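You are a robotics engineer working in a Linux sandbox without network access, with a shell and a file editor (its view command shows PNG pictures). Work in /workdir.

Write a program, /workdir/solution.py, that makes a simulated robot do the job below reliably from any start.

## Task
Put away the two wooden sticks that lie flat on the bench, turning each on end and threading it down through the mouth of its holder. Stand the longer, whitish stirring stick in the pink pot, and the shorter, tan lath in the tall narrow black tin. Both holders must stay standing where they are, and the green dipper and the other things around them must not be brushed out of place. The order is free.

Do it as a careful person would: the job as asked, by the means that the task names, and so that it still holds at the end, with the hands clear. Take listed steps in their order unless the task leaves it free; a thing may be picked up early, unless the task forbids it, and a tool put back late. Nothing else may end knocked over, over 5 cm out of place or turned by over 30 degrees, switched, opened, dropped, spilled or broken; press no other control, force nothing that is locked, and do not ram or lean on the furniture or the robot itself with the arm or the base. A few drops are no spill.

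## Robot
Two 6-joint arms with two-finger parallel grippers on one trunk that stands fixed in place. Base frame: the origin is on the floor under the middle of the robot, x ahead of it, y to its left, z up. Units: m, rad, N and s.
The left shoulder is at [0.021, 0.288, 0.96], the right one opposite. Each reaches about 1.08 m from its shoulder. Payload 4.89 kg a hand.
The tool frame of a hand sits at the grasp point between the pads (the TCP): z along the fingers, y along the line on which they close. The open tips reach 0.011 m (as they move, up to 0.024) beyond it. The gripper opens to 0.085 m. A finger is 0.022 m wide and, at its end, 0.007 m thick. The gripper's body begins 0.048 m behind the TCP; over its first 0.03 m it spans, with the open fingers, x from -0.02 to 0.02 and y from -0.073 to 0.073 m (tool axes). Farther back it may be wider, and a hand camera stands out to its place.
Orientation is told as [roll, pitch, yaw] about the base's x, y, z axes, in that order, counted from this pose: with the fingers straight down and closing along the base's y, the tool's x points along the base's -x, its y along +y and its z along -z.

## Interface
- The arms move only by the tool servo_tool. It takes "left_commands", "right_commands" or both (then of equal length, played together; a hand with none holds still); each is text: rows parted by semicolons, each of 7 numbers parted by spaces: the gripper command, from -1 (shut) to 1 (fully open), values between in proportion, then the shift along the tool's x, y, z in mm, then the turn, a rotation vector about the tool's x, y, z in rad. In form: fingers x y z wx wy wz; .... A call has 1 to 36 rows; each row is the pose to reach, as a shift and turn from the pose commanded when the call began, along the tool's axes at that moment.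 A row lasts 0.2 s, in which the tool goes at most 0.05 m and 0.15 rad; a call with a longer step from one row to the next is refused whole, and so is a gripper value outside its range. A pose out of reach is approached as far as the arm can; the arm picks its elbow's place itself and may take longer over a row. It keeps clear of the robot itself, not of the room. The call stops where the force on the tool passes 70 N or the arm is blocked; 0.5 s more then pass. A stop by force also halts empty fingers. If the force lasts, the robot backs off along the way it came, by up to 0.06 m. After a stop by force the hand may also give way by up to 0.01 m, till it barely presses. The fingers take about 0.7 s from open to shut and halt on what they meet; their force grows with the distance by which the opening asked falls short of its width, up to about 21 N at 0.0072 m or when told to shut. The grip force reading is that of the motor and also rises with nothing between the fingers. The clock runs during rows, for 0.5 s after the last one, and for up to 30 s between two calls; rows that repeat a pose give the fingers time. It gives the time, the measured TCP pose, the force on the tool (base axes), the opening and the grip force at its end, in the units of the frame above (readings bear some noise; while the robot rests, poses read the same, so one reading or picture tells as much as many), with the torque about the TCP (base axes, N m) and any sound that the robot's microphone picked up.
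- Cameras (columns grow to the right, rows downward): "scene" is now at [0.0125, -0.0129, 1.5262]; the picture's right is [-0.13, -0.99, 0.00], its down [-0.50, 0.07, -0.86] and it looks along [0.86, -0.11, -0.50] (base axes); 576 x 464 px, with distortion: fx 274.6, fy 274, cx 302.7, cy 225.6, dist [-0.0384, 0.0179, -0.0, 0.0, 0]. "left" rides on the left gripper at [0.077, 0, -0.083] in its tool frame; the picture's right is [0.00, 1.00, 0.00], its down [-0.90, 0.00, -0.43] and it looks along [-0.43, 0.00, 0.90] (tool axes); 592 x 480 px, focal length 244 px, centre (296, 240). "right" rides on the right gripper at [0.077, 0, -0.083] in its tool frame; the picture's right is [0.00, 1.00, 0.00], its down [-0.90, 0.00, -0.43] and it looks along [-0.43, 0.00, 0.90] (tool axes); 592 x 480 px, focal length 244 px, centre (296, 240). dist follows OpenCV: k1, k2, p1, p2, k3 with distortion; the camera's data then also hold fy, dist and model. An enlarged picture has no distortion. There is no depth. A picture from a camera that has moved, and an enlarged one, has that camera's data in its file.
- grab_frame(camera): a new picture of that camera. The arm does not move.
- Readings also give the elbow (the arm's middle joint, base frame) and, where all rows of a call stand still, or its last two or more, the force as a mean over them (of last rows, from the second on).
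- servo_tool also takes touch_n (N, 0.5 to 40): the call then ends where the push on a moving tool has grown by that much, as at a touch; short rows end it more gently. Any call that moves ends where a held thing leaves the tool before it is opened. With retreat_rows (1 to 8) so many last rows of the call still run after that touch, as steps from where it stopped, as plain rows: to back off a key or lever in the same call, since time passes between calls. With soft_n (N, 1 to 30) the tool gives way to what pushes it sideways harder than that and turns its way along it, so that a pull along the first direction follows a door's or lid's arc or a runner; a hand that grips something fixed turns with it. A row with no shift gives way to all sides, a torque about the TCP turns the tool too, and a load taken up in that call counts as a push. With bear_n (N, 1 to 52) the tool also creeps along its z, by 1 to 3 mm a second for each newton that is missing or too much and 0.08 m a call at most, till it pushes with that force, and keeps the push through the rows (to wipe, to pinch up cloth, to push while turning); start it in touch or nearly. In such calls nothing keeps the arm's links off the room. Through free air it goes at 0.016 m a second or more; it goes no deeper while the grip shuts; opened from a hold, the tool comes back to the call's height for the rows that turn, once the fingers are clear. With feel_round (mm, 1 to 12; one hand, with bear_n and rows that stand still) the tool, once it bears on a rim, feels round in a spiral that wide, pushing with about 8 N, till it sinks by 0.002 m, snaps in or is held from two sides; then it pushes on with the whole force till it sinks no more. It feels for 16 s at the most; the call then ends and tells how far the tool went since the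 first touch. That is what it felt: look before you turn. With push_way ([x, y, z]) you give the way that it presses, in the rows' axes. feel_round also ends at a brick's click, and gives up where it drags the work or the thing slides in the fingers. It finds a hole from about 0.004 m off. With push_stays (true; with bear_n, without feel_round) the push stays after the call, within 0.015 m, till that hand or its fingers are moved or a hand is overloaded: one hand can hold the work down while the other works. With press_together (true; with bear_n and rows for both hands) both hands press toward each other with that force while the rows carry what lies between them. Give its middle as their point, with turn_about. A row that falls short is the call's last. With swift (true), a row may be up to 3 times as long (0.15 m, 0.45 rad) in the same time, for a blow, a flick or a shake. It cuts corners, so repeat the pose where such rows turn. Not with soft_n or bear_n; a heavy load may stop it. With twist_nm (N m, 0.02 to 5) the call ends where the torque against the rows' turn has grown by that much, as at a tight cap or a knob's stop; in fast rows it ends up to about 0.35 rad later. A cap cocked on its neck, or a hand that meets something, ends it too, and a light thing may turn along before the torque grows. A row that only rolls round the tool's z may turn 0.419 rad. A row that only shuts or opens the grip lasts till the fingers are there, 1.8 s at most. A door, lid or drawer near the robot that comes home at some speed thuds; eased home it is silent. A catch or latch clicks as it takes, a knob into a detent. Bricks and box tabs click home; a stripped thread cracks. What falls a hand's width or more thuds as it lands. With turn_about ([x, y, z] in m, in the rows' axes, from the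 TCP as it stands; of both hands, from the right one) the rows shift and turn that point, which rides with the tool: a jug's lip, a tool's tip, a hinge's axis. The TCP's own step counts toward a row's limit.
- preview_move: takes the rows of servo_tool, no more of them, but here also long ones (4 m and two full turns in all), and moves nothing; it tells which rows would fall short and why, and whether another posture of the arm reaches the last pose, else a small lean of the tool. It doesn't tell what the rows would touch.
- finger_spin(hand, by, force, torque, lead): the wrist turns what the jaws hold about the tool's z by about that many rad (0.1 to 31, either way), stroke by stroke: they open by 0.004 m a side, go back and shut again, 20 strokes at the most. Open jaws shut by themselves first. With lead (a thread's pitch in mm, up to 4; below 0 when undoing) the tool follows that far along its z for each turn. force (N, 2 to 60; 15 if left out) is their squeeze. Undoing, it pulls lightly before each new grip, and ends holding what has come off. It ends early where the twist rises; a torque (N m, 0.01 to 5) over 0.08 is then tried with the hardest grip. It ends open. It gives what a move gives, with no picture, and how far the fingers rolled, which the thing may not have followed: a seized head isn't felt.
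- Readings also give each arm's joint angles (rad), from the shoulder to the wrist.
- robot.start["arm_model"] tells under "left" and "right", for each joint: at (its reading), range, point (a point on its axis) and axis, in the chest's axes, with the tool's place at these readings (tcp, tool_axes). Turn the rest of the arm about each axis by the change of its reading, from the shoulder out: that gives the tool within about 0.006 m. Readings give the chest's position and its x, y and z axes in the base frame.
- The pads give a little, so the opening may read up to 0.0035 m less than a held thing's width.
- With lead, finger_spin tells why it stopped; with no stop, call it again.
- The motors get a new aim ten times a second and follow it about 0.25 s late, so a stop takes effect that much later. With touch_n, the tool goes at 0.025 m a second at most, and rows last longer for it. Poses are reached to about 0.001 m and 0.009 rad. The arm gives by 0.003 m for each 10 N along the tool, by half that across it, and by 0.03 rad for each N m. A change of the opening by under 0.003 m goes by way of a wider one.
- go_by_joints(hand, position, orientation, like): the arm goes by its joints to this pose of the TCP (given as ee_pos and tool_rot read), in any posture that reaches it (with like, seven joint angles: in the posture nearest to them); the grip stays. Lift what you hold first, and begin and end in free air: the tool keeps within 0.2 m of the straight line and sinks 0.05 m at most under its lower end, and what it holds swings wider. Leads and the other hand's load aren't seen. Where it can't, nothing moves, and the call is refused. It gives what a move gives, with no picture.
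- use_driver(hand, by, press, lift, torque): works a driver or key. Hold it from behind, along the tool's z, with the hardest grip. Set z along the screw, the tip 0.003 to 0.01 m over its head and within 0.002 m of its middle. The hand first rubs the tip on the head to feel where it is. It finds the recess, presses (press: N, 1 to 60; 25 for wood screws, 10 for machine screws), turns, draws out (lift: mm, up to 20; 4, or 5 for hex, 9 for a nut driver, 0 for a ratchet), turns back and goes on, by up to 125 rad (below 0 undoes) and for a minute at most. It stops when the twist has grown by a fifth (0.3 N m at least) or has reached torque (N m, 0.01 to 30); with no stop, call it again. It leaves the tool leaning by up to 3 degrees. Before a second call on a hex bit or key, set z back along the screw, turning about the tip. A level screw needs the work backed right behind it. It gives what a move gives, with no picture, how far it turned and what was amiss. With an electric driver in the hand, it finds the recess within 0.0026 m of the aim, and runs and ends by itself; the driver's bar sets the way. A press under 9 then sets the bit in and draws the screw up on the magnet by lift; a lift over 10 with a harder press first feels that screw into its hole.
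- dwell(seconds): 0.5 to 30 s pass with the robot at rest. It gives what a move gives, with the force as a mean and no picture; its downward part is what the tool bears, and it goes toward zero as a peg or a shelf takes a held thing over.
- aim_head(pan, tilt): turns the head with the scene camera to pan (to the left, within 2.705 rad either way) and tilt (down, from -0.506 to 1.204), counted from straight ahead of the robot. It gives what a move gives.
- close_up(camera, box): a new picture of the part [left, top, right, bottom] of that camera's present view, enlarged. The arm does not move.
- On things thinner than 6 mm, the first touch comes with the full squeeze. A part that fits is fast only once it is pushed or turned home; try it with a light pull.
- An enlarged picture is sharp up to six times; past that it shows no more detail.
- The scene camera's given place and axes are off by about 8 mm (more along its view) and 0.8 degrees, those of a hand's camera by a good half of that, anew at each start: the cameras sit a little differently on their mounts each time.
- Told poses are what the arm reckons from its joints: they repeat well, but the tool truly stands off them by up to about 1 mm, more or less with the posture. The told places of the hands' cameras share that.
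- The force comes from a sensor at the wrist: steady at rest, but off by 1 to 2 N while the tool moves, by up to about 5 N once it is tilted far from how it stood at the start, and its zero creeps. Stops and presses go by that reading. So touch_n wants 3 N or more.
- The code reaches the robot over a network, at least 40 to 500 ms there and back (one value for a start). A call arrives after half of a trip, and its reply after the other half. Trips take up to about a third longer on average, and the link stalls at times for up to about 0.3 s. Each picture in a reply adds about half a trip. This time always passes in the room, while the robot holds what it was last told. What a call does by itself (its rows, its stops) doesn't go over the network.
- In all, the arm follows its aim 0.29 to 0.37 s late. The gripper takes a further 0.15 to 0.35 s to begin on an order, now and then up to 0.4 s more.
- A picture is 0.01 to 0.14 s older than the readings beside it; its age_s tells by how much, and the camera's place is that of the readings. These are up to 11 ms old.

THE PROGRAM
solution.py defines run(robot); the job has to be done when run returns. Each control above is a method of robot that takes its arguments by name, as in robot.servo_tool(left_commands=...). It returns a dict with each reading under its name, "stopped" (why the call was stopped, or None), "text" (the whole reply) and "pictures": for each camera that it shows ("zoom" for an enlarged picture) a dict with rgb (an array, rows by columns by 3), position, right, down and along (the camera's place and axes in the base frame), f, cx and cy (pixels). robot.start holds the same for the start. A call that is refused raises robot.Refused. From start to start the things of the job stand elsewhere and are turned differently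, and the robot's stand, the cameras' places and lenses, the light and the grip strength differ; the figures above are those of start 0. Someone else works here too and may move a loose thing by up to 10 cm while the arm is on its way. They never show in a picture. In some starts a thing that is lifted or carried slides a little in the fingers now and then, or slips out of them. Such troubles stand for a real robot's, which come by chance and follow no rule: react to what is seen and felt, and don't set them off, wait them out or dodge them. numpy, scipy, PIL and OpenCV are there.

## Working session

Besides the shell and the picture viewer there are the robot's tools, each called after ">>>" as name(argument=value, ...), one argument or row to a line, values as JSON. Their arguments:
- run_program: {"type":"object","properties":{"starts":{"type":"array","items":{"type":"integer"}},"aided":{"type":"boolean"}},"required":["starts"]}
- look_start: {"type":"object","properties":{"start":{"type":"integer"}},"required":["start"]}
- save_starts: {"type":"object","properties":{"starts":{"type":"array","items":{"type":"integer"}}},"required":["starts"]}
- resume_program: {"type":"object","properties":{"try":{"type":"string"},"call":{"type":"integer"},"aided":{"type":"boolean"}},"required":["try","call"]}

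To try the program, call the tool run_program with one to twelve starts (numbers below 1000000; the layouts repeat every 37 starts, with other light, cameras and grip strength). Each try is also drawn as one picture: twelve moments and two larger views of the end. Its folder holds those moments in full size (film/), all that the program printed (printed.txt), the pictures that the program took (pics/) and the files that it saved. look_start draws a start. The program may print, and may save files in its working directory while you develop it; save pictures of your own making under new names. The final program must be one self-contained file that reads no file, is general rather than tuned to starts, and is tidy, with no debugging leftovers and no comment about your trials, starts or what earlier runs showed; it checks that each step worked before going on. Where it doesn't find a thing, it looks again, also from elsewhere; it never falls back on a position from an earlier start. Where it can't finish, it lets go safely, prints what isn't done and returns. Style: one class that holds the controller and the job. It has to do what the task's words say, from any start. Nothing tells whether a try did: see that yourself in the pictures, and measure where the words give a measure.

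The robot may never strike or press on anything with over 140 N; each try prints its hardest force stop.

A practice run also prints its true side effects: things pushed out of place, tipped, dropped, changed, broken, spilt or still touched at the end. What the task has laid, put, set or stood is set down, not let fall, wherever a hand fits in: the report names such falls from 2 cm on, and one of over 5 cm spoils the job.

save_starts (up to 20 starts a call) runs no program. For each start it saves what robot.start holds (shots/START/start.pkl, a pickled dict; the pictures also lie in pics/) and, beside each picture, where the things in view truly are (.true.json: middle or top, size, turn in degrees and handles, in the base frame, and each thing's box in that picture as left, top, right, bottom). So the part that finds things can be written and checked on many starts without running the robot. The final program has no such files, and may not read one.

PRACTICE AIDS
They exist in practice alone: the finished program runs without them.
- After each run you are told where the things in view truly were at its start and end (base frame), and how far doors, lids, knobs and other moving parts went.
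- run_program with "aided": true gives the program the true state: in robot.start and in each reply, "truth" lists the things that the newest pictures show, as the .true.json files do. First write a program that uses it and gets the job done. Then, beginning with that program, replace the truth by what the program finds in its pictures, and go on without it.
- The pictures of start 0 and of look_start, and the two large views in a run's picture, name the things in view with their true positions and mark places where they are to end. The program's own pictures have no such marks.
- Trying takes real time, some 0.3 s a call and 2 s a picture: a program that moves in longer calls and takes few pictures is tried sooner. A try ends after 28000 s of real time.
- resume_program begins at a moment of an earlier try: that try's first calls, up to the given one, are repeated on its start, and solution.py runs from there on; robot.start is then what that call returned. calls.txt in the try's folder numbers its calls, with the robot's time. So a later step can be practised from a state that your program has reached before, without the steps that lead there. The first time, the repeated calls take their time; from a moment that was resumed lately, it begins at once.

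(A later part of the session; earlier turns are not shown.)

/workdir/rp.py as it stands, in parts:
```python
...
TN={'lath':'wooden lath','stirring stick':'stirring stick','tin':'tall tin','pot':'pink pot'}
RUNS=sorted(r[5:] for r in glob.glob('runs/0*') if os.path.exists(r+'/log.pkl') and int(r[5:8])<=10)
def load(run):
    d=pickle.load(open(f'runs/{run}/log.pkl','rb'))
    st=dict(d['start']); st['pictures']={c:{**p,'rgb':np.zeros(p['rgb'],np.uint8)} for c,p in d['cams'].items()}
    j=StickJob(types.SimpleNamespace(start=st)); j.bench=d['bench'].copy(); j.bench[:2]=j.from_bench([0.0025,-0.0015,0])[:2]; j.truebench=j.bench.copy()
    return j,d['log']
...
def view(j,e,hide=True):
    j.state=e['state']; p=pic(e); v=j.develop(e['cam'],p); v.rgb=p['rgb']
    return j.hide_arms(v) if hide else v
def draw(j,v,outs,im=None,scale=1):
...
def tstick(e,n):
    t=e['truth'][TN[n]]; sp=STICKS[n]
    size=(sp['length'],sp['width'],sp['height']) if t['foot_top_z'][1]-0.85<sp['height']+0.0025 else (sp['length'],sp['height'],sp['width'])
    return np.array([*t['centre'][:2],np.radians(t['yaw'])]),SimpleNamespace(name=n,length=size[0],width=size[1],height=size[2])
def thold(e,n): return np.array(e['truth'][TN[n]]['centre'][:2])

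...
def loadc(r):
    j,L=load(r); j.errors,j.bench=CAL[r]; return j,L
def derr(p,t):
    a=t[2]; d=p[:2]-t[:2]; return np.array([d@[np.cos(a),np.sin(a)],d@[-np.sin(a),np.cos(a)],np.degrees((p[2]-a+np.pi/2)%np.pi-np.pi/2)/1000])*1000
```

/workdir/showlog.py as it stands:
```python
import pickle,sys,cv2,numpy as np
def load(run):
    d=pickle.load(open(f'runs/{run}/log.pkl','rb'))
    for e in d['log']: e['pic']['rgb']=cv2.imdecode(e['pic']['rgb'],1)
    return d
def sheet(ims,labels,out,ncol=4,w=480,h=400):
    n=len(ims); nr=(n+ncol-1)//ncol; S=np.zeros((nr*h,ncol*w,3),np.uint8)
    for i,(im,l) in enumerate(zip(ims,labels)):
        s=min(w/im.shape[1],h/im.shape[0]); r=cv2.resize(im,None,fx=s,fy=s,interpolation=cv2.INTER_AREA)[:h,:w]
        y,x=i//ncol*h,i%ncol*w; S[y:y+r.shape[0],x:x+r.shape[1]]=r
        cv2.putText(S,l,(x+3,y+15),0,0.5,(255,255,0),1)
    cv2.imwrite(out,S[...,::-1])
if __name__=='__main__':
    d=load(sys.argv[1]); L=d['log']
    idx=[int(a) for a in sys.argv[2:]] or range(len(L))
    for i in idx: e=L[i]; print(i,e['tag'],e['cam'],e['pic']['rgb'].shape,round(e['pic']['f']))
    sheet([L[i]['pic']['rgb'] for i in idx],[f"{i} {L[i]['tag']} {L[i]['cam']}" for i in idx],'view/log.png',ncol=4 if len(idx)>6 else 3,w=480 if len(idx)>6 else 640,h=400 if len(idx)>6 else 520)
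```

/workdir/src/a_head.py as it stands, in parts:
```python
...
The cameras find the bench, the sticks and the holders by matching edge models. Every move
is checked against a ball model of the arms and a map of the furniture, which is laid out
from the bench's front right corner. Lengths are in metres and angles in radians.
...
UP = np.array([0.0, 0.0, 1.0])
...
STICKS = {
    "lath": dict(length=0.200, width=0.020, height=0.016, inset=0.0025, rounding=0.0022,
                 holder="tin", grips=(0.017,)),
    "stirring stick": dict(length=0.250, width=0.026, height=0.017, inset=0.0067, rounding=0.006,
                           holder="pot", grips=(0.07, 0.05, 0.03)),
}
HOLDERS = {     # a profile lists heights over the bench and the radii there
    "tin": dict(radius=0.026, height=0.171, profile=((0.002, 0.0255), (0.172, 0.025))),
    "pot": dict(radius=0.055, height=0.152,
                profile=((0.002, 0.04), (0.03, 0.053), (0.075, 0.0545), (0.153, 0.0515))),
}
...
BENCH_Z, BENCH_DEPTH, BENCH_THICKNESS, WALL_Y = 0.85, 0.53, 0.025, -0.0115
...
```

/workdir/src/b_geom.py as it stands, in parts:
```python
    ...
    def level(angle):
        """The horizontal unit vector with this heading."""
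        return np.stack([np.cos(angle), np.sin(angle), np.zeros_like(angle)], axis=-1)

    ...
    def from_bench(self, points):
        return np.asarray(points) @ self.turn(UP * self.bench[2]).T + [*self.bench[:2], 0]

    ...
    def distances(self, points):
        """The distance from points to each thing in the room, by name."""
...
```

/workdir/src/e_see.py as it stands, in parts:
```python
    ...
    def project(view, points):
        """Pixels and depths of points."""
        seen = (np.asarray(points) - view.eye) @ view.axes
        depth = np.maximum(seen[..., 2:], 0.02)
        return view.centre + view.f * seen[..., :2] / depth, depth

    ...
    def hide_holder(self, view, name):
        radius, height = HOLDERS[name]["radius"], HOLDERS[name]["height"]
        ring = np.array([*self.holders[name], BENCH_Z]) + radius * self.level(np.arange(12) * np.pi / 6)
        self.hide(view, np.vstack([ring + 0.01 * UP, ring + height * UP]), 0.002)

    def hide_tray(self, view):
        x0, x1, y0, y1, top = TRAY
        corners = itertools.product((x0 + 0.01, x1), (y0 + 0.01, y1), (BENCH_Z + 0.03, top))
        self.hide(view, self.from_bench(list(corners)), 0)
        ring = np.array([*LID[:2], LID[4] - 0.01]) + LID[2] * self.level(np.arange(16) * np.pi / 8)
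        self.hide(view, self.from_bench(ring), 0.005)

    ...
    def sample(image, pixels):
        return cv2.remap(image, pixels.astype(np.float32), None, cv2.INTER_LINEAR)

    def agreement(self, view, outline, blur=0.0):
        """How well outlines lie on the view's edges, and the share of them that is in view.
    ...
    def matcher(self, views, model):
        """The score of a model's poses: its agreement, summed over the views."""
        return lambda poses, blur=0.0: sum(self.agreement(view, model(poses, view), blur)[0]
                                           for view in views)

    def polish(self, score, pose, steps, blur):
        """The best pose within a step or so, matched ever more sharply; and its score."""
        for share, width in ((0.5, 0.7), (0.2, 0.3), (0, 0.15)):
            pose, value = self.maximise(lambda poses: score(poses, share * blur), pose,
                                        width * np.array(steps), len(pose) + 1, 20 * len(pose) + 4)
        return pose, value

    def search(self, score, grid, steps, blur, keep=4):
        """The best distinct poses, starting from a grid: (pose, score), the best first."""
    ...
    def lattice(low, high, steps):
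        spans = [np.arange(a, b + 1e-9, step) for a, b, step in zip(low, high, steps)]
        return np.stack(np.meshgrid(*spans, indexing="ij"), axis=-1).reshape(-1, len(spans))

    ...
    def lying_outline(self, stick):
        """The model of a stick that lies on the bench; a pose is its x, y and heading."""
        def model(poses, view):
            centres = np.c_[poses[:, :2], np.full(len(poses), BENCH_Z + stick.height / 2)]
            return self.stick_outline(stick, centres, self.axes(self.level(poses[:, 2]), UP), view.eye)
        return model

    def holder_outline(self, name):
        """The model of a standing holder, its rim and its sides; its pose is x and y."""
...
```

View /workdir/view/a.png

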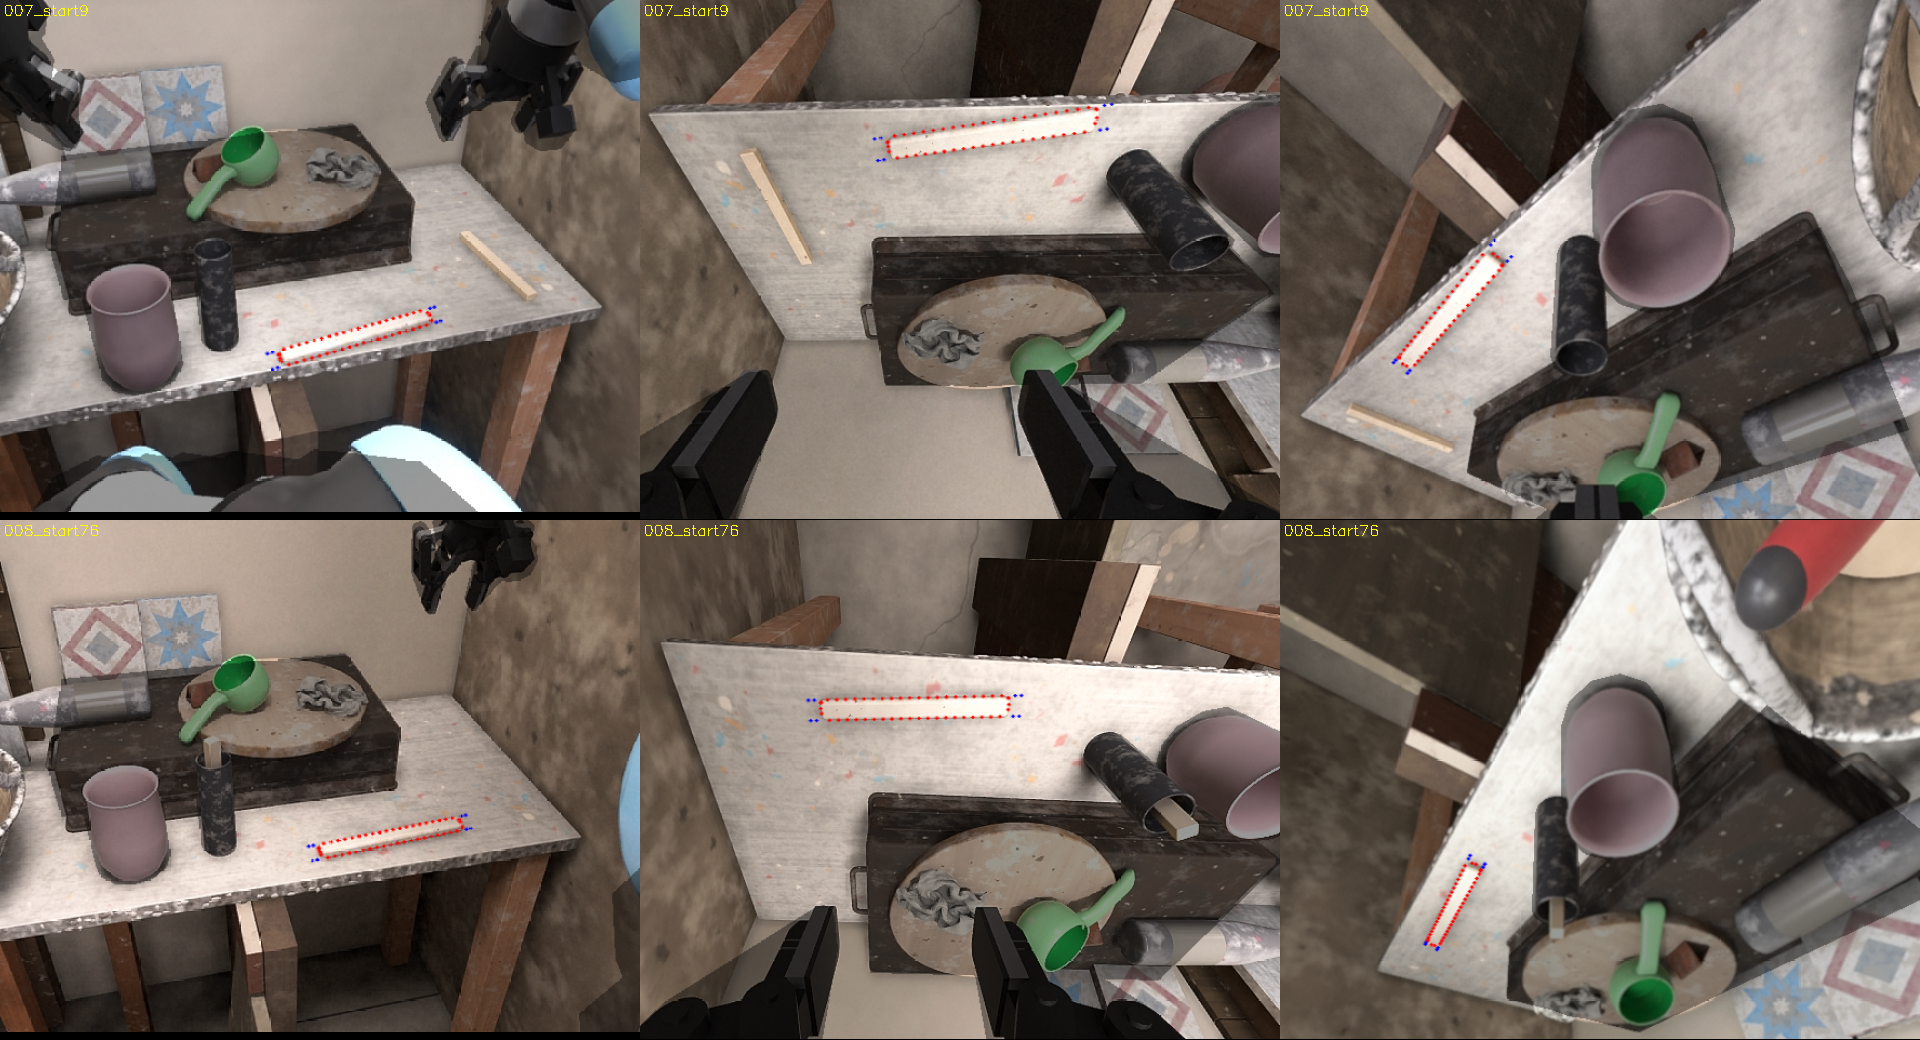

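```bash
cd /workdir && cat > t7.py <<'EOF'
from rp import *
out={}
for r in RUNS:
    j,L=loadc(r); S=[e for e in L if e['tag']=='survey']
    for k in range(0,len(S),3):
        E=S[k:k+3]; V=[view(j,e) for e in E]; e=E[-1]
        for n in HOLDERS: j.holders[n]=thold(e,n)
        for v in V:
            for n in HOLDERS: j.hide_holder(v,n)
            j.hide_tray(v)
        for n in STICKS:
            z=e['truth'][TN[n]]['foot_top_z']
            if not(z[0]>0.84 and z[1]<0.9): continue
            t,sh=tstick(e,n); a=j.level(t[2]); b=np.cross(UP,a)
            line=np.array([*t[:2],0.85])+a*np.linspace(-0.4,0.4,9)[:,None]*sh.length
            for v in V:
                P=np.array([line+UP*sh.height*0.8+b*d for d in (0,0.028,-0.028)])
                px=j.project(v,P)[0]; c=j.sample(v.colour,px); ok=j.sample(v.edges,px)[...,2]>0.9
                if ok.sum(1).min()<4: continue
                c=np.array([np.median(ci[o],0) for ci,o in zip(c,ok)])
                br=c.mean(1); w=c[:,0]-c[:,2]
                out.setdefault((n,v.camera),[]).append([br[0]-br[1:].max(),br[0]-br[1:].min(),w[0]-w[1:].max(),w[0]-w[1:].min(),br[0]])
for k,a in out.items():
    a=np.array(a); print(k,len(a)); print(np.percentile(a,[0,5,50,95,100],axis=0).T.round(3))
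EOF
python3 t7.py
```

```text
('lath', 'scene') 46
[[ 0.115  0.142  0.187  0.312  0.351]
 [ 0.165  0.174  0.266  0.351  0.891]
 [-0.049  0.057  0.119  0.135  0.143]
 [ 0.012  0.097  0.136  0.159  0.165]
 [ 5.019  5.103  5.289  5.517  5.575]]
('lath', 'right') 46
[[ 0.06   0.111  0.168  0.246  0.26 ]
 [ 0.139  0.174  0.232  0.34   0.396]
 [-0.072  0.047  0.125  0.139  0.151]
 [ 0.025  0.051  0.134  0.158  0.185]
 [ 5.102  5.146  5.3    5.597  5.626]]
('lath', 'left') 45
[[ 0.074  0.09   0.161  0.23   0.291]
 [ 0.181  0.209  0.29   0.541  0.585]
 [-0.015 -0.009  0.085  0.134  0.138]
 [ 0.031  0.055  0.13   0.157  0.177]
 [ 5.025  5.078  5.259  5.54   5.584]]
('stirring stick', 'scene') 85
[[ 0.064  0.086  0.224  0.339  0.437]
 [ 0.244  0.252  0.343  0.666  0.996]
 [-0.175 -0.114 -0.006  0.031  0.054]
 [-0.126 -0.089  0.015  0.042  0.06 ]
 [ 5.324  5.329  5.513  5.629  5.636]]
('stirring stick', 'right') 85
[[ 0.019  0.024  0.154  0.29   0.302]
 [ 0.072  0.108  0.288  1.062  1.098]
 [-0.143 -0.13  -0.008  0.03   0.065]
 [-0.095 -0.055  0.013  0.04   0.089]
 [ 5.237  5.367  5.527  5.651  5.652]]
('stirring stick', 'left') 80
[[ 0.061  0.086  0.179  0.303  0.334]
 [ 0.078  0.155  0.344  0.925  0.936]
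 [-0.22  -0.209 -0.004  0.026  0.052]
 [-0.153 -0.097  0.014  0.035  0.061]
 [ 5.162  5.28   5.505  5.65   5.651]]
```

```bash
cd /workdir && cat > src/f_find.py <<'EOF'

    # ------------------------------------------------------------------ finding things

    def bench_places(self, step, margin):
        """A grid over the bench's top, without what is within margin of the furniture."""
        flat = self.lattice((0, 0), (BENCH_DEPTH, 0.95), (step, step))
        points = self.from_bench(np.c_[flat, np.full(len(flat), BENCH_Z + 0.01)])
        return points[self.distances(points)["furniture"] > margin, :2]

    def match_holder(self, views, name, reach=np.inf):
        """Where a holder stands, within reach of where it was; None if it isn't seen."""
        grid = self.bench_places(0.007, 0.8 * HOLDERS[name]["radius"])
        if name in self.holders:
            grid = grid[np.linalg.norm(grid - self.holders[name], axis=1) < reach]
        model = self.holder_outline(name)
        place, value = self.search(self.matcher(views, model), grid, (0.007, 0.007), 0.004, 3)[0]
        return place, value, self.shown(views, model, place)

    def shown(self, views, model, pose):
        """How much of a model is in sight, summed over the views."""
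        return sum(self.agreement(view, model(pose[None], view))[1][0] for view in views)

    def colouring(self, views, stick, poses):
        """How far lying sticks stand out from the bench beside them: in brightness, in warmth."""
        axis = self.level(poses[:, 2:])
        middle = np.c_[poses[:, :2], np.full(len(poses), BENCH_Z + 0.8 * stick.height)][:, None]
        line = middle + axis * stick.length * np.linspace(-0.42, 0.42, 7)[:, None]
        points = np.hstack([line + side * np.cross(UP, axis) for side in (0, 0.028, -0.028)])
        bright = warm = 0
        for view in views:
            pixels = self.project(view, points)[0]
            colour = self.sample(view.colour, pixels).reshape(-1, 3, 7, 3)
            shown = self.sample(view.edges, pixels)[..., 2].reshape(-1, 3, 7).min(1)
            level, tint = colour.mean(-1), colour[..., 0] - colour[..., 2]
            bright += (shown * np.tanh((level[:, 0] - level[:, 1:].max(1)) / 0.06)).mean(1)
            warm += (shown * np.tanh((tint[:, 0] - tint[:, 1:].min(1) - 0.07) / 0.04)).mean(1)
        return bright, warm

    @staticmethod
    def shape(name, on_edge=False):
        """A stick's measures as it lies on its broad side, or on its narrow one."""
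        spec = STICKS[name]
        width, height = (spec["height"], spec["width"]) if on_edge else (spec["width"], spec["height"])
        return SimpleNamespace(name=name, length=spec["length"], width=width, height=height)

    def lying_matches(self, views, name, grid, steps, keep):
        """The likeliest ways in which a stick lies on the bench, the best first."""
        broad, narrow, found = self.shape(name), self.shape(name, True), []
        grid = grid[np.argsort(-self.colouring(views, broad, grid)[0])[:1500]]
        scores = [self.matcher(views, self.lying_outline(shape)) for shape in (broad, narrow)]
        for pose, value in self.search(scores[0], grid, steps, steps[0] / 2, keep):
            other, other_value = self.polish(scores[1], pose, np.array(steps) / 2, steps[0] / 4)
            stick = self.shape(name, other_value > 1.15 * value)
            if stick == narrow:
                pose, value = other, other_value
            bright, warm = self.colouring(views, stick, pose[None])
            stick.parts = (value, bright[0], warm[0])
            stick.value = value + 0.3 * bright[0] + 0.15 * STICKS[name]["warmth"] * warm[0]
            stick.shown = self.shown(views, self.lying_outline(stick), pose)
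            stick.pose, stick.axis = pose, self.level(pose[2])
            stick.centre = np.array([*pose[:2], BENCH_Z + stick.height / 2])
            found.append(stick)
        return sorted(found, key=lambda stick: -stick.value)

    def find_lying(self, views, names):
        """The sticks of these names, each matched to a different thing on the bench."""
        steps = (0.01, 0.01, 0.07)
        places, headings = self.bench_places(steps[0], 0), np.arange(0, np.pi, steps[2])
        grid = np.c_[np.repeat(places, len(headings), axis=0), np.tile(headings, len(places))]
        ends = self.level(grid[:, 2]) * 0.09 * np.array([-1, 1])[:, None, None]
        ends += np.c_[grid[:, :2], np.full(len(grid), BENCH_Z + 0.01)]
        grid = grid[self.distances(ends)["furniture"].min(0) > -0.005]
        options = [self.lying_matches(views, name, grid, steps, 6) for name in names]

        def worth(sticks):
            same = any(np.linalg.norm(np.cross(a.centre - b.centre, a.axis)) < 0.012
                       and abs(a.axis @ b.axis) > 0.98 and np.linalg.norm(a.centre - b.centre) < 0.18
                       for a, b in itertools.combinations(sticks, 2))
            return max(s.value for s in sticks) if same else sum(s.value for s in sticks)

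        return max(itertools.product(*options), key=worth)
EOF
python3 - <<'EOF'
import re
s=open('/workdir/src/a_head.py').read()
s=s.replace('holder="tin", grips=(0.017,))','warmth=1, holder="tin", grips=(0.017,))').replace('holder="pot", grips=(0.07, 0.05, 0.03))','warmth=-1, holder="pot", grips=(0.07, 0.05, 0.03))')
open('/workdir/src/a_head.py','w').write(s)
s=open('/workdir/src/e_see.py').read()
s=s.replace('''        return cv2.remap(image, pixels.astype(np.float32), None, cv2.INTER_LINEAR)''','''        parts = np.array_split(pixels.astype(np.float32), len(pixels) // 30000 + 1)
        return np.concatenate([cv2.remap(image, part, None, cv2.INTER_LINEAR) for part in parts])''')
open('/workdir/src/e_see.py','w').write(s)
EOF
cat > t5.py <<'EOF'
from rp import *
out=[]
for r in RUNS[int(sys.argv[1])::2]:
    j,L=loadc(r); S=[e for e in L if e['tag']=='survey']
    for k in range(0,len(S),3):
        E=S[k:k+3]; V=[view(j,e) for e in E]; e=E[-1]; j.holders={}; rec=dict(run=r,k=k); t0=time.time()
        for n in ('pot','tin'):
            f=j.match_holder(V,n); j.holders[n]=f[0]; rec[n]=(f[1],np.linalg.norm(f[0]-thold(e,n))*1000,f[1]/f[2])
        for v in V:
            for n in HOLDERS: j.hide_holder(v,n)
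            j.hide_tray(v)
        for st in j.find_lying(V,list(STICKS)):
            n=st.name; t,sh=tstick(e,n); z=e['truth'][TN[n]]['foot_top_z']
            rec[n]=dict(there=z[0]>0.84 and z[1]<0.9,value=st.value,err=derr(st.pose,t),side=st.width==sh.width,narrow=sh.width<sh.height,shown=st.shown,parts=np.array(st.parts))
        rec['t']=time.time()-t0; out.append(rec)
pickle.dump(out,open(f'out{sys.argv[1]}.pkl','wb'))
EOF
cat > t5r.py <<'EOF'
import pickle,numpy as np
np.set_printoptions(precision=2,suppress=True,linewidth=200)
O=pickle.load(open('out0.pkl','rb'))+pickle.load(open('out1.pkl','rb'))
print('time',np.mean([r['t'] for r in O]))
for n in ('pot','tin'): A=np.array([r[n] for r in O]); print(n,'score min',np.sort(A[:,0])[:4],'err max',np.sort(A[:,1])[-4:],'rel',np.sort(A[:,2])[:4])
for n in ('lath','stirring stick'):
    T=[r for r in O if r[n]['there']]; F=[r for r in O if not r[n]['there']]
    print(n,len(T),'true values',np.sort([r[n]['value'] for r in T])[:6],'junk',np.sort([r[n]['value'] for r in F])[-6:])
    print('  rel true',np.sort([r[n]['value']/r[n]['shown'] for r in T])[:6],'junk',np.sort([r[n]['value']/r[n]['shown'] for r in F])[-6:])
    print('  parts true min',np.min([r[n]['parts']/r[n]['shown'] for r in T],0),np.max([r[n]['parts']/r[n]['shown'] for r in T],0),'junk max',np.max([r[n]['parts']/r[n]['shown'] for r in F],0))
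    print('  err rms',np.sqrt(np.mean([r[n]['err']**2 for r in T],0)),'narrow',sum(r[n]['narrow'] for r in T))
    for r in T:
        if np.abs(r[n]['err']).max()>3.5 or not r[n]['side']: print('   ',r['run'],r['k'],r[n]['err'],r[n]['side'],r[n]['narrow'],r[n]['parts'])
EOF
export OMP_NUM_THREADS=1 OPENBLAS_NUM_THREADS=1; (python3 t5.py 0 & python3 t5.py 1; wait); python3 t5r.py
```

```text
time 1.7988630894127242
pot score min [1.48 1.48 1.5  1.5 ] err max [2.4  2.46 2.49 2.54] rel [0.59 0.59 0.6  0.6 ]
tin score min [1.72 1.72 1.77 1.77] err max [2.13 2.17 2.36 2.5 ] rel [0.57 0.57 0.59 0.59]
lath 46 true values [2.56 2.67 2.83 2.87 2.9  3.01] junk [2.74 2.76 2.77 2.83 2.83 2.83]
  rel true [0.85 0.94 0.96 0.99 1.06 1.07] junk [0.94 0.96 0.97 1.01 1.03 1.04]
  parts true min [ 0.55  0.76 -0.48] [1.09 1.03 0.97] junk max [0.88 1.03 0.06]
  err rms [1.52 1.16 0.36] narrow 0
    008_start161 3 [-3.62  0.34  0.37] True False [2.07 2.69 2.48]
    008_start304 0 [-0.83 -1.39 -0.22] False False [2.18 2.67 2.22]
    009_start389 0 [-1.13 -1.39 -0.06] False False [2.69 2.97 2.6 ]
    009_start617 0 [ 6.67 -1.16 -0.33] True False [2.22 2.39 2.25]
stirring stick 85 true values [1.34 1.43 1.45 1.62 1.63 1.71] junk [1.84 1.86 1.91 1.92 1.98 2.22]
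  rel true [0.45 0.48 0.48 0.54 0.54 0.57] junk [0.61 0.62 0.64 0.64 0.66 0.74]
  parts true min [ 0.31 -0.26 -0.99] [ 1.05  1.   -0.04] junk max [ 0.46  0.69 -0.9 ]
  err rms [105.51  57.34  13.18] narrow 2
    008_start266 6 [-250.16  102.69    1.26] True False [ 1.15  0.42 -2.85]
    008_start76 6 [-174.21   61.84   -3.6 ] True False [ 1.28  0.57 -2.86]
    009_start427 6 [-320.68   67.84   12.04] True False [ 1.27  0.17 -2.86]
    009_start503 3 [245.43  36.35 -16.03] True False [ 0.93  0.33 -2.03]
    007_start9 6 [ 1.96 17.71 -6.55] True False [ 1.25 -0.79 -2.89]
    008_start123 0 [-9.23 -0.14  0.35] False False [ 2.62  2.96 -2.41]
    008_start123 3 [-7.58 -0.    0.4 ] False False [ 2.62  2.95 -2.38]
    008_start228 3 [-94.08 206.08 -50.44] True False [ 1.1  -0.31 -2.76]
    009_start237 3 [-306.25   27.8     9.19] True False [ 1.28  0.21 -2.87]
    009_start313 0 [-0.39  1.65  0.23] False False [ 2.53  2.95 -2.76]
    009_start313 3 [-0.37  1.73  0.23] False False [ 2.58  2.95 -2.76]
    009_start313 6 [-160.84  290.27  -49.67] True False [ 1.18  0.04 -2.82]
    009_start313 9 [-306.87  119.53    2.19] False True [ 1.16  0.12 -2.84]
    009_start389 0 [ 4.2  -0.5  -0.06] True False [ 2.52  2.94 -2.47]
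    009_start389 3 [ 3.88 -0.34  0.06] True False [ 2.52  2.93 -2.49]
    009_start389 6 [ 263.72 -132.78  -14.84] True False [ 1.26  0.23 -2.87]
    009_start389 9 [ 218.55 -274.28  -33.87] True False [ 1.26  0.2  -2.87]
    009_start465 3 [390.02  37.41  87.18] True False [ 1.19  1.98 -2.77]
    009_start617 3 [ 310.43 -147.96   -2.67] True False [ 1.33  0.52 -2.87]
    009_start617 6 [318.58  29.1   15.26] True False [ 1.34  0.4  -2.87]
```

```bash
cd /workdir && python3 - <<'EOF'
s=open('/workdir/src/f_find.py').read()
a=s.index("        options = [self.lying_matches(views, name, grid, steps, 6) for name in names]")
s=s[:a]+'''        options = [self.lying_matches(views, name, grid, steps, 6) + [None] for name in names]

        def worth(sticks):
            same = any(np.linalg.norm(np.cross(a.centre - b.centre, a.axis)) < 0.012
                       and abs(a.axis @ b.axis) > 0.98 and np.linalg.norm(a.centre - b.centre) < 0.18
                       for a, b in itertools.combinations(sticks, 2))
            return -1 if same else sum(stick.value for stick in sticks)

        choices = ([stick for stick in choice if stick] for choice in itertools.product(*options))
        return {stick.name: stick for stick in max(choices, key=worth)}
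'''
s=s.replace('''            stick.value = value + 0.3 * bright[0] + 0.15 * STICKS[name]["warmth"] * warm[0]
            stick.shown = self.shown(views, self.lying_outline(stick), pose)
''','''            stick.shown = self.shown(views, self.lying_outline(stick), pose)
            stick.value = (value + 0.4 * bright[0] + 0.15 * STICKS[name]["warmth"] * warm[0]
                           - 0.85 * max(stick.shown, 0.6))
''').replace("return sorted(found, key=lambda stick: -stick.value)","return sorted((stick for stick in found if stick.value > 0), key=lambda stick: -stick.value)")
open('/workdir/src/f_find.py','w').write(s)
s=open('/workdir/t5.py').read()
s=s.replace('''        for st in j.find_lying(V,list(STICKS)):
            n=st.name; t,sh=tstick(e,n); z=e['truth'][TN[n]]['foot_top_z']
''','''        F=j.find_lying(V,list(STICKS))
        for n in STICKS:
            st=F.get(n); t,sh=tstick(e,n); z=e['truth'][TN[n]]['foot_top_z']
            if st is None:
                rec[n]=None
                if z[0]>0.84 and z[1]<0.9: print('MISSED',r,k,n)
                continue
''')
open('/workdir/t5.py','w').write(s)
s=open('/workdir/t5r.py').read()
s=s.replace("T=[r for r in O if r[n]['there']]; F=[r for r in O if not r[n]['there']]","T=[r for r in O if r[n] and r[n]['there']]; F=[r for r in O if r[n] and not r[n]['there']]").replace(""",'junk max',np.max([r[n]['parts']/r[n]['shown'] for r in F],0)""","")
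open('/workdir/t5r.py','w').write(s)
EOF
export OMP_NUM_THREADS=1 OPENBLAS_NUM_THREADS=1; (python3 t5.py 0 & python3 t5.py 1; wait); python3 t5r.py
```

```text
time 1.7822433611668578
pot score min [1.48 1.48 1.5  1.5 ] err max [2.4  2.46 2.49 2.54] rel [0.59 0.59 0.6  0.6 ]
tin score min [1.72 1.72 1.77 1.77] err max [2.13 2.17 2.36 2.5 ] rel [0.57 0.57 0.59 0.59]
lath 46 true values [0.3  0.55 0.61 0.65 0.89 0.9 ] junk []
  rel true [0.1  0.18 0.2  0.24 0.3  0.32] junk []
  parts true min [ 0.55  0.76 -0.48] [1.09 1.03 0.97]
  err rms [1.52 1.16 0.36] narrow 0
    008_start161 3 [-3.62  0.34  0.37] True False [2.07 2.69 2.48]
    008_start304 0 [-0.83 -1.39 -0.22] False False [2.18 2.67 2.22]
    009_start389 0 [-1.13 -1.39 -0.06] False False [2.69 2.97 2.6 ]
    009_start617 0 [ 6.67 -1.16 -0.33] True False [2.22 2.39 2.25]
stirring stick 85 true values [0.64 0.66 0.67 0.7  0.78 0.82] junk []
  rel true [0.22 0.23 0.26 0.27 0.28 0.29] junk []
  parts true min [ 0.65  0.69 -0.99] [ 1.05  1.02 -0.04]
  err rms [1.82 0.94 0.28] narrow 2
    008_start123 0 [-9.23 -0.14  0.35] False False [ 2.62  2.96 -2.41]
    008_start123 3 [-7.58 -0.    0.4 ] False False [ 2.62  2.95 -2.38]
    009_start313 0 [-0.39  1.65  0.23] False False [ 2.53  2.95 -2.76]
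    009_start313 3 [-0.37  1.73  0.23] False False [ 2.58  2.95 -2.76]
    009_start313 6 [0.15 1.86 0.33] False False [ 2.52  2.93 -2.77]
    009_start389 0 [ 4.2  -0.5  -0.06] True False [ 2.52  2.94 -2.47]
    009_start389 3 [ 3.88 -0.34  0.06] True False [ 2.52  2.93 -2.49]
    009_start389 9 [-2.39 -0.8   0.25] False False [ 2.15  2.85 -0.87]
    009_start617 3 [-0.24 -1.14  0.16] False False [ 1.85  2.42 -2.18]
```

```bash
cd /workdir && cat > t6.py <<'EOF'
from rp import *
O=pickle.load(open('out0.pkl','rb'))+pickle.load(open('out1.pkl','rb'))
T=sorted([r for r in O if r['lath']],key=lambda r:r['lath']['value']/r['lath']['shown'])[:4]
for r in T: print(r['run'],r['k'],r['lath'])
ims=[];lab=[]
for r,k,n in ((T[0]['run'],T[0]['k'],'lath'),('008_start123',0,'stirring stick'),('009_start313',0,'stirring stick'),('009_start617',0,'lath')):
    j,L=loadc(r); S=[e for e in L if e['tag']=='survey']; E=S[k:k+3]; V=[view(j,e) for e in E]; e=E[-1]
    t,sh=tstick(e,n); m=j.lying_outline(sh)
    for v in V:
        o=m(t[None],v); im=draw(j,v,[o],scale=3); px=j.project(v,o[0][0])[0]*3; lo=np.maximum(px.min(0)-50,0).astype(int); hi=(px.max(0)+50).astype(int)
        ims.append(im[lo[1]:hi[1],lo[0]:hi[0]]); lab.append(r)
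sheet(ims,lab,'view/a.png',ncol=3,w=600,h=330)
EOF
python3 t6.py
```

```text
008_start38 0 {'there': True, 'value': np.float64(0.3041547463470051), 'err': array([0.0518, 1.063 , 0.5773]), 'side': True, 'narrow': False, 'shown': np.float64(2.999999999942308), 'parts': array([ 1.9108,  2.8966, -1.4354])}
007_start9 3 {'there': True, 'value': np.float64(0.548390133641643), 'err': array([-1.0377, -1.007 , -0.2547]), 'side': True, 'narrow': False, 'shown': np.float64(2.999999999942308), 'parts': array([1.6533, 2.6739, 2.5033])}
008_start38 3 {'there': True, 'value': np.float64(0.6095547969809432), 'err': array([-0.5249,  1.3247,  0.0936]), 'side': True, 'narrow': False, 'shown': np.float64(2.999999999942308), 'parts': array([ 2.1869,  2.8717, -1.1732])}
008_start76 0 {'there': True, 'value': np.float64(0.6522331298643418), 'err': array([ 0.7647,  1.1517, -0.3857]), 'side': True, 'narrow': False, 'shown': np.float64(2.6862980768714175), 'parts': array([1.5794, 2.6911, 1.865 ])}
```

View /workdir/view/a.png

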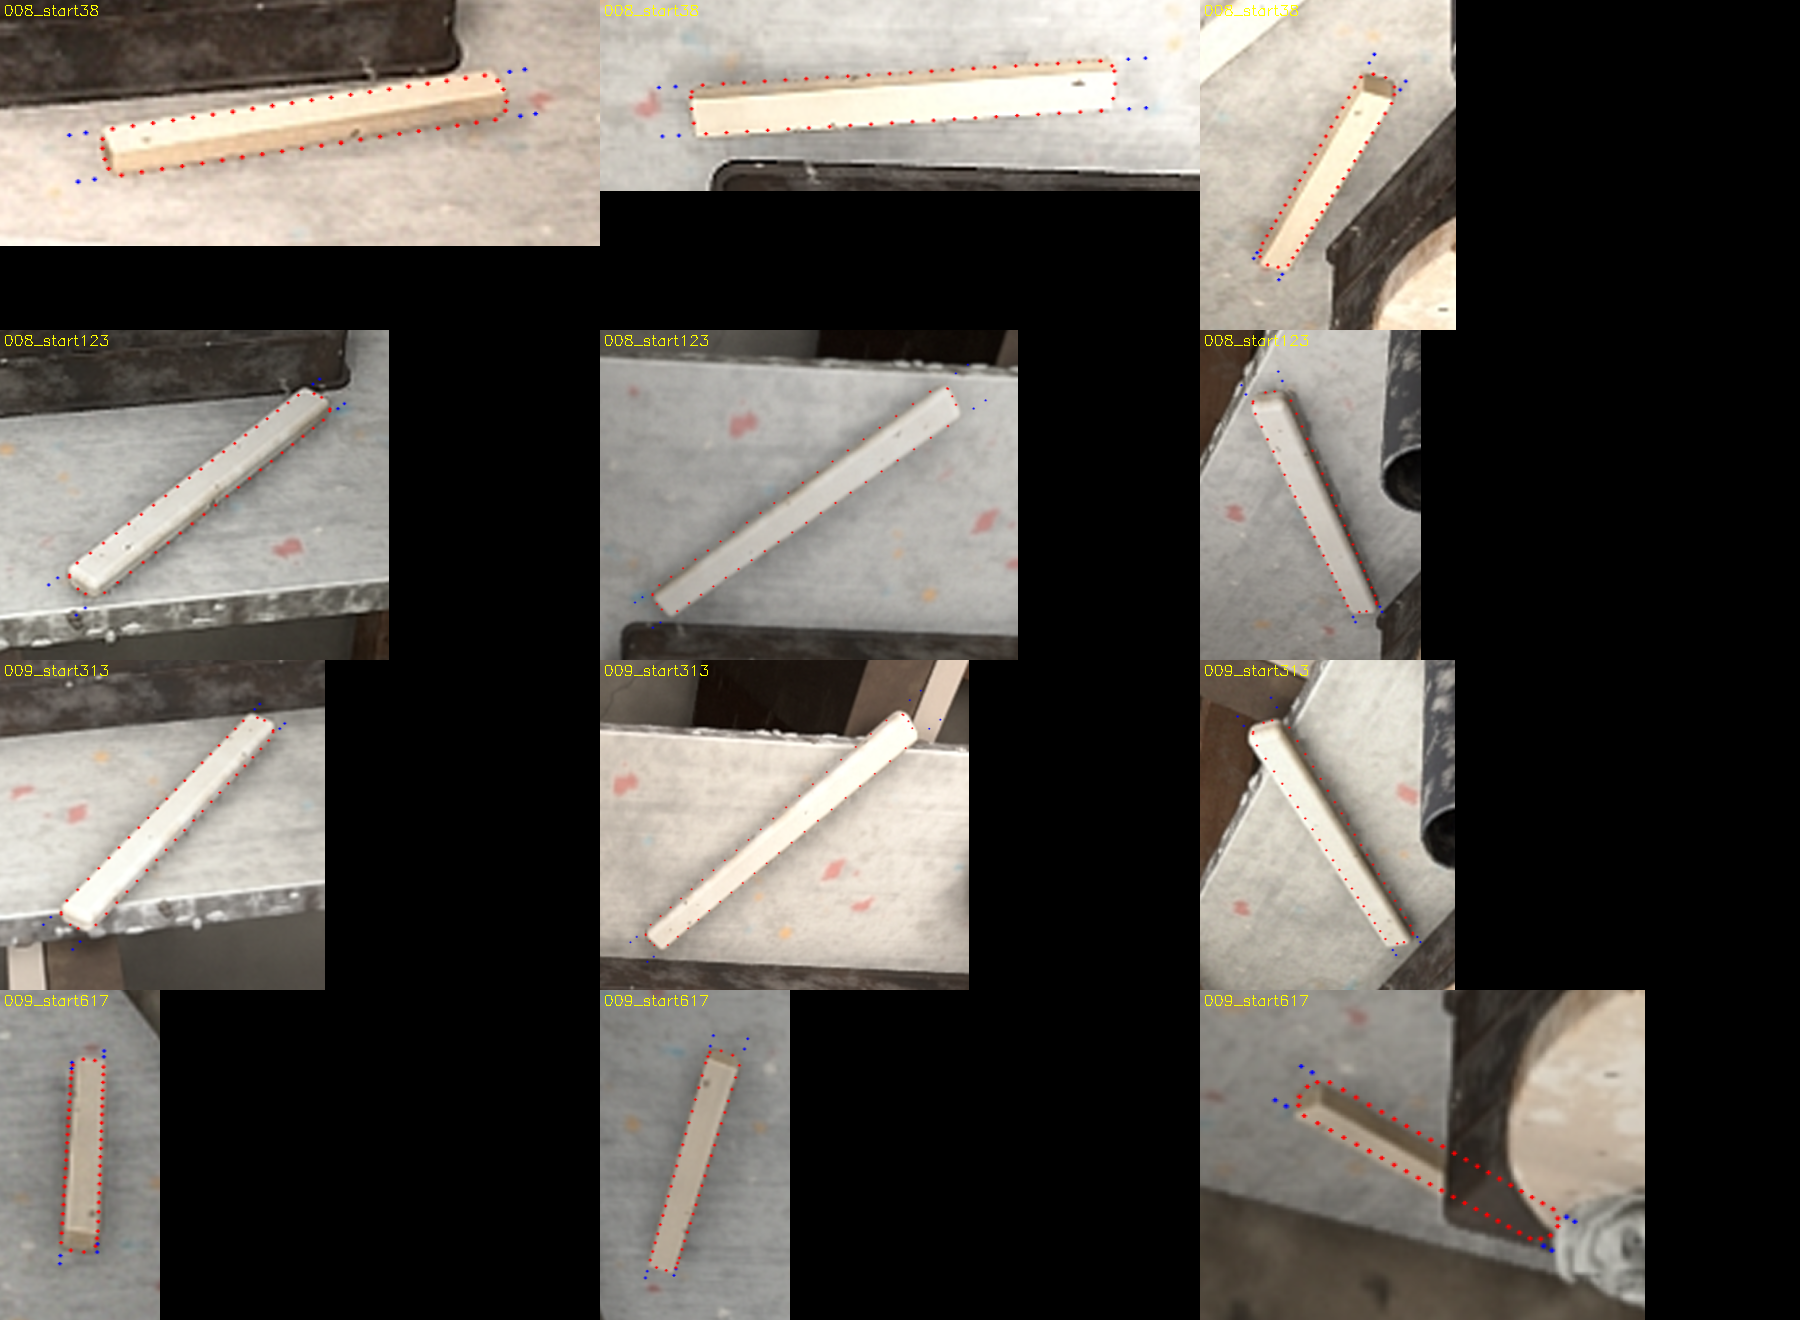

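```bash
cd /workdir && python3 - <<'EOF'
s=open('/workdir/src/f_find.py').read()
s=s.replace("warm += (shown * np.tanh((tint[:, 0] - tint[:, 1:].min(1) - 0.07) / 0.04)).mean(1)","warm += (shown * np.clip((tint[:, 0] - tint[:, 1:].min(1) - 0.04) / 0.06, 0, 1)).mean(1)")
s=s.replace('0.15 * STICKS[name]["warmth"] * warm[0]\n                           - 0.85 *','0.25 * STICKS[name]["warmth"] * warm[0]\n                           - 0.72 *')
s+='''
    def match_nearby(self, views, stick):
        """The stick's best match close to where it was, or None."""
        steps = np.array([0.005, 0.004, 0.03])
        along, across, turn = self.lattice((-0.04, -0.016, -0.09), (0.04, 0.016, 0.09), steps).T
        shift = np.outer(along, stick.axis) + np.outer(across, np.cross(UP, stick.axis))
        grid = stick.pose + np.c_[shift[:, :2], turn]
        matches = self.lying_matches(views, stick.name, grid, (0.004, 0.004, 0.03), 3)
        return matches[0] if matches else None
'''
open('/workdir/src/f_find.py','w').write(s)
EOF
cat > t8.py <<'EOF'
from rp import *
out=[]
for r in RUNS[int(sys.argv[1])::2]:
    j,L=loadc(r)
    for i,e in enumerate(L):
        if e['tag']=='survey': last=e
        if e['tag'].split(':')[0] not in ('pre','at','prehook'): continue
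        n=e['tag'].split(':')[1]; v=view(j,e)
        for h in HOLDERS: j.holders[h]=thold(e,h); j.hide_holder(v,h)
        j.hide_tray(v)
        t0,sh=tstick(last,n); t,_=tstick(e,n); a=j.level(t0[2])
        p=t0+np.r_[(a*j.rng.normal()*0.005+np.cross(UP,a)*j.rng.normal()*0.002)[:2],j.rng.normal()*0.01]
        st=SimpleNamespace(**vars(sh),pose=p,axis=j.level(p[2])); T=time.time()
        m=j.match_nearby([v],st); moved=np.linalg.norm(t[:2]-t0[:2])>0.004
        tp=j.pose(e['cam'])[0]; a=j.level(t[2]); a*=np.sign((np.r_[t[:2],0]-tp)@a)
        o=f'{r} {i} {e["tag"][:8]:8s} '+('MOVED %s '%derr(t,t0).round() if moved else '')
        if m is None: o+=' None'; d=None
        else:
            am=m.axis*np.sign(m.axis@a); end=m.centre-am*m.length/2-(np.r_[t[:2],0]-a*sh.length/2)
            d=np.array([end@a*1000,end@np.cross(UP,a)*1000,derr(m.pose,t)[2]]); o+=f'{d.round(1)} v {m.value:.2f} shown {m.shown:.2f} {np.round(m.parts,2)} side {m.width==sh.width}'
        if moved or d is None or np.abs(d).max()>2.5 or m.width!=sh.width or m.value<0.12: print(o,flush=True)
        if not moved and d is not None: out.append([*d,m.value,m.shown,time.time()-T,e['tag'][:2]=='at'])
out=np.array(out); 
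for k in (0,1): o=out[out[:,-1]==k]; print(len(o),o.mean(0),o.std(0))
EOF
export OMP_NUM_THREADS=1 OPENBLAS_NUM_THREADS=1; (python3 t8.py 0 >a.txt & python3 t8.py 1 >b.txt; wait); cat a.txt b.txt
```

```text
007_start0 19 at:stirr [-2.9  0.9  0.4] v 0.02 shown 0.54 [0.4  0.2  0.11] side True
008_start152 25 pre:stir [-3.7  0.4 -0.2] v 0.44 shown 0.79 [0.76 0.62 0.  ] side True
008_start152 26 at:stirr [-33.8   1.2  -0.3] v 0.08 shown 0.83 [0.58 0.28 0.02] side True
008_start152 31 pre:stir [-3.9 -1.2  0.4] v 0.42 shown 0.79 [0.75 0.62 0.  ] side True
008_start152 32 at:stirr [-4.4 -0.3  0.2] v 0.06 shown 0.71 [0.55 0.12 0.11] side True
008_start190 14 at:lath  [-2.6  0.8  0.1] v 0.36 shown 0.67 [0.68 0.03 0.57] side True
008_start190 25 at:stirr [-3.1  1.2  0.2] v 0.21 shown 0.71 [0.56 0.41 0.03] side True
008_start190 31 at:stirr [-5.4  1.4 -0. ] v 0.25 shown 0.71 [0.56 0.49 0.  ] side True
008_start266 8 at:lath  MOVED [69. 52. -6.]  None
008_start266 13 at:lath  [ 5.9 -1.6  0.6] v 0.70 shown 0.75 [0.8  0.65 0.71] side True
008_start266 24 at:stirr [-3.1  0.7 -0.4] v 0.15 shown 0.69 [0.57 0.2  0.02] side True
008_start38 12 pre:lath [ 7.  -0.4  0.4] v 0.64 shown 0.67 [0.76 0.52 0.58] side True
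008_start38 23 pre:stir  None
008_start38 24 at:stirr  None
008_start38 29 pre:stir  None
008_start38 30 at:stirr  None
008_start38 35 pre:stir  None
008_start38 36 at:stirr  None
008_start76 24 at:stirr [-3.9  1.9 -1. ] v 0.06 shown 0.71 [0.52 0.18 0.08] side True
009_start199 8 prehook: [ 0.3  0.6 -0.4] v 0.61 shown 0.69 [0.75 0.45 0.71] side False
009_start199 14 at:lath  [-2.6 -0.6  0.2] v 0.31 shown 0.62 [ 0.64 -0.06  0.57] side True
009_start199 25 at:stirr [-3.1 -2.4  0.2] v 0.19 shown 0.69 [0.64 0.13 0.02] side True
009_start275 9 at:lath  MOVED [ 90. -33.   1.]  None
009_start275 14 at:lath  [-2.6 -0.9 -0.5] v 0.53 shown 0.67 [0.68 0.46 0.57] side True
009_start275 21 at:lath  [-3.  -0.7 -0.1] v 0.53 shown 0.67 [0.69 0.46 0.57] side True
009_start275 27 at:lath  [-2.8 -1.9  0.3] v 0.53 shown 0.67 [0.69 0.44 0.57] side True
009_start275 39 at:lath  [-2.8 -0.8 -0.1] v 0.46 shown 0.65 [0.61 0.44 0.57] side True
009_start351 9 at:lath  MOVED [70. -0.  1.] [35.   0.7 -0.1] v 0.08 shown 0.79 [ 0.54 -0.07  0.57] side True
009_start351 14 at:lath  [1.6 0.5 0.1] v 0.11 shown 0.62 [ 0.52 -0.24  0.57] side True
009_start351 25 at:stirr [-8.6 -0.7  0. ] v 0.21 shown 0.75 [0.61 0.35 0.  ] side True
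009_start503 9 at:lath  [3.2 0.1 0.1] v 0.14 shown 0.60 [ 0.54 -0.19  0.43] side True
009_start503 20 at:stirr [-5.7  0.4 -0.3] v 0.07 shown 0.58 [0.41 0.23 0.  ] side True
009_start579 14 at:lath  [ 5.8 -1.5  0.3] v 0.54 shown 0.67 [0.66 0.57 0.57] side True
009_start579 25 at:stirr [-1.6  2.9 -0.7] v 0.16 shown 0.71 [0.54 0.33 0.03] side True
44 [-0.7713 -0.0138  0.0359  0.5567  0.7367  0.0788  0.    ] [1.6759 1.1843 0.3572 0.2078 0.0838 0.003  0.    ]
35 [-2.6727  0.2118 -0.0786  0.2943  0.669   0.0853  1.    ] [6.0141 1.2626 0.4342 0.1821 0.059  0.0036 0.    ]
007_start9 23 pre:stir [-17.4  -2.3   0. ] v 0.43 shown 0.92 [0.72 0.93 0.  ] side True
008_start123 7 pre:lath [-10.4  -1.3   0.6] v 0.23 shown 0.75 [ 0.7  -0.35  0.86] side True
008_start123 8 at:lath  [-0.7 -1.2  0.6] v 0.08 shown 0.62 [ 0.58 -0.42  0.43] side True
008_start123 18 pre:stir [-3.2 -2.1  0.6] v 0.34 shown 0.79 [0.69 0.55 0.  ] side True
008_start123 19 at:stirr  None
008_start161 12 pre:lath [10.  -1.4  0.3] v 0.66 shown 0.79 [0.86 0.39 0.86] side True
008_start161 13 at:lath  [ 8.6 -1.3  0.3] v 0.46 shown 0.67 [0.7  0.22 0.57] side True
008_start161 23 pre:stir [ 6.1 -1.5  0.8] v 0.27 shown 0.79 [0.65 0.48 0.  ] side True
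008_start161 24 at:stirr [-20.   -1.5   0.4] v 0.03 shown 0.79 [0.46 0.36 0.  ] side True
008_start228 8 at:lath  [-14.2   0.6   0.1] v 0.27 shown 0.75 [ 0.7  -0.09  0.57] side True
008_start228 19 at:stirr [-3.1 -0.7  0.4] v 0.07 shown 0.71 [0.6  0.01 0.09] side True
008_start304 24 at:stirr [-20.1  -0.8   0.2] v 0.18 shown 0.73 [0.52 0.47 0.  ] side True
008_start47 13 at:lath  [-18.   -1.6  -0. ] v 0.35 shown 0.77 [0.69 0.11 0.68] side True
008_start47 23 pre:stir [-3.3 -1.3  0.2] v 0.44 shown 0.79 [0.79 0.54 0.  ] side True
008_start47 24 at:stirr [-3.8 -0.7  0.1] v 0.20 shown 0.71 [0.58 0.32 0.  ] side True
008_start85 7 pre:lath [-3.4 -0.9 -0.2] v 0.54 shown 0.75 [0.8  0.49 0.34] side True
008_start85 8 at:lath  MOVED [65. 40. -1.]  None
008_start85 13 at:lath  [-2.6 -1.   0.1] v 0.10 shown 0.62 [ 0.53 -0.31  0.57] side True
008_start85 23 pre:stir [-1.7 -1.7  0. ] v 0.10 shown 0.79 [0.64 0.06 0.  ] side True
008_start85 24 at:stirr  None
009_start237 8 pre:lath [-8.7 -0.2  0.4] v 0.24 shown 0.75 [0.59 0.16 0.5 ] side True
009_start237 9 at:lath  [16.6 -0.9  0.9] v 0.32 shown 0.56 [0.4  0.53 0.57] side True
009_start237 19 pre:stir  None
009_start237 20 at:stirr  None
009_start313 8 pre:lath [-3.9 -1.   0.4] v 0.70 shown 0.75 [0.8  0.71 0.65] side True
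009_start313 20 at:stirr [-4.6 -0.9  0. ] v 0.04 shown 0.71 [ 0.59 -0.06  0.08] side True
009_start313 25 pre:stir [-2.9 -2.3  0.4] v 0.49 shown 0.79 [0.75 0.76 0.  ] side True
009_start313 26 at:stirr [-4.3 -1.7  0.2] v 0.05 shown 0.71 [ 0.6  -0.05  0.06] side True
009_start313 33 at:stirr [ 4.6  1.9 -0.4] v 0.33 shown 0.83 [0.72 0.5  0.  ] side True
009_start313 38 pre:stir [-4.3 -2.8  0.1] v 0.31 shown 0.73 [0.63 0.58 0.14] side False
009_start313 39 at:stirr [-8.7 -2.7  0. ] v 0.19 shown 0.65 [0.51 0.38 0.01] side False
009_start389 8 pre:lath [-2.5 -0.7  0.1] v 0.56 shown 0.71 [0.72 0.43 0.71] side True
009_start389 20 at:stirr [-2.8 -1.2 -0.2] v 0.13 shown 0.71 [0.6  0.15 0.06] side True
009_start389 27 at:stirr [-2.8 -1.9  0.1] v 0.09 shown 0.71 [0.57 0.11 0.05] side True
009_start465 20 at:stirr [-2.9  0.4  0.1] v 0.35 shown 0.62 [0.63 0.39 0.  ] side True
009_start541 8 pre:lath [-11.5  -0.9   0.4] v 0.40 shown 0.77 [ 0.76 -0.04  0.86] side True
009_start541 9 at:lath  MOVED [ 23. -70.  -1.]  None
009_start541 25 at:stirr [-20.2  -0.4   0.1] v 0.06 shown 0.79 [0.51 0.31 0.  ] side True
009_start617 19 prehook: [-3.3  0.8 -0. ] v 0.33 shown 0.54 [0.53 0.57 0.  ] side True
009_start617 24 pre:stir [-3.1  0.4 -0.3] v 0.27 shown 0.83 [0.84 0.1  0.04] side True
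009_start617 25 at:stirr [-5.   1.7 -0.4] v 0.18 shown 0.75 [0.53 0.49 0.  ] side True
36 [-2.3567 -0.8154  0.1415  0.5044  0.7796  0.0783  0.    ] [4.4155 0.9892 0.2574 0.2314 0.0948 0.0031 0.    ]
27 [-4.2996 -0.779   0.0859  0.2699  0.7057  0.0843  1.    ] [8.2284 0.9962 0.2917 0.2127 0.0764 0.0032 0.    ]
```

```bash
cd /workdir && cat > t6.py <<'EOF'
from rp import *
ims=[];lab=[]
for r,i in (('008_start38',23),('008_start38',24),('009_start237',19),('008_start161',12),('008_start123',7),('007_start9',23),('008_start152',26),('008_start47',13),('009_start541',8)):
    j,L=loadc(r); e=L[i]; v=view(j,e); n=e['tag'].split(':')[1]
    t,sh=tstick(e,n); m=j.lying_outline(sh)
    ims.append(draw(j,v,[m(t[None],v)])); lab.append(r+' '+e['tag'])
sheet(ims,lab,'view/a.png',ncol=3,w=592,h=480)
EOF
python3 t6.py
```

```text
(no output)
```

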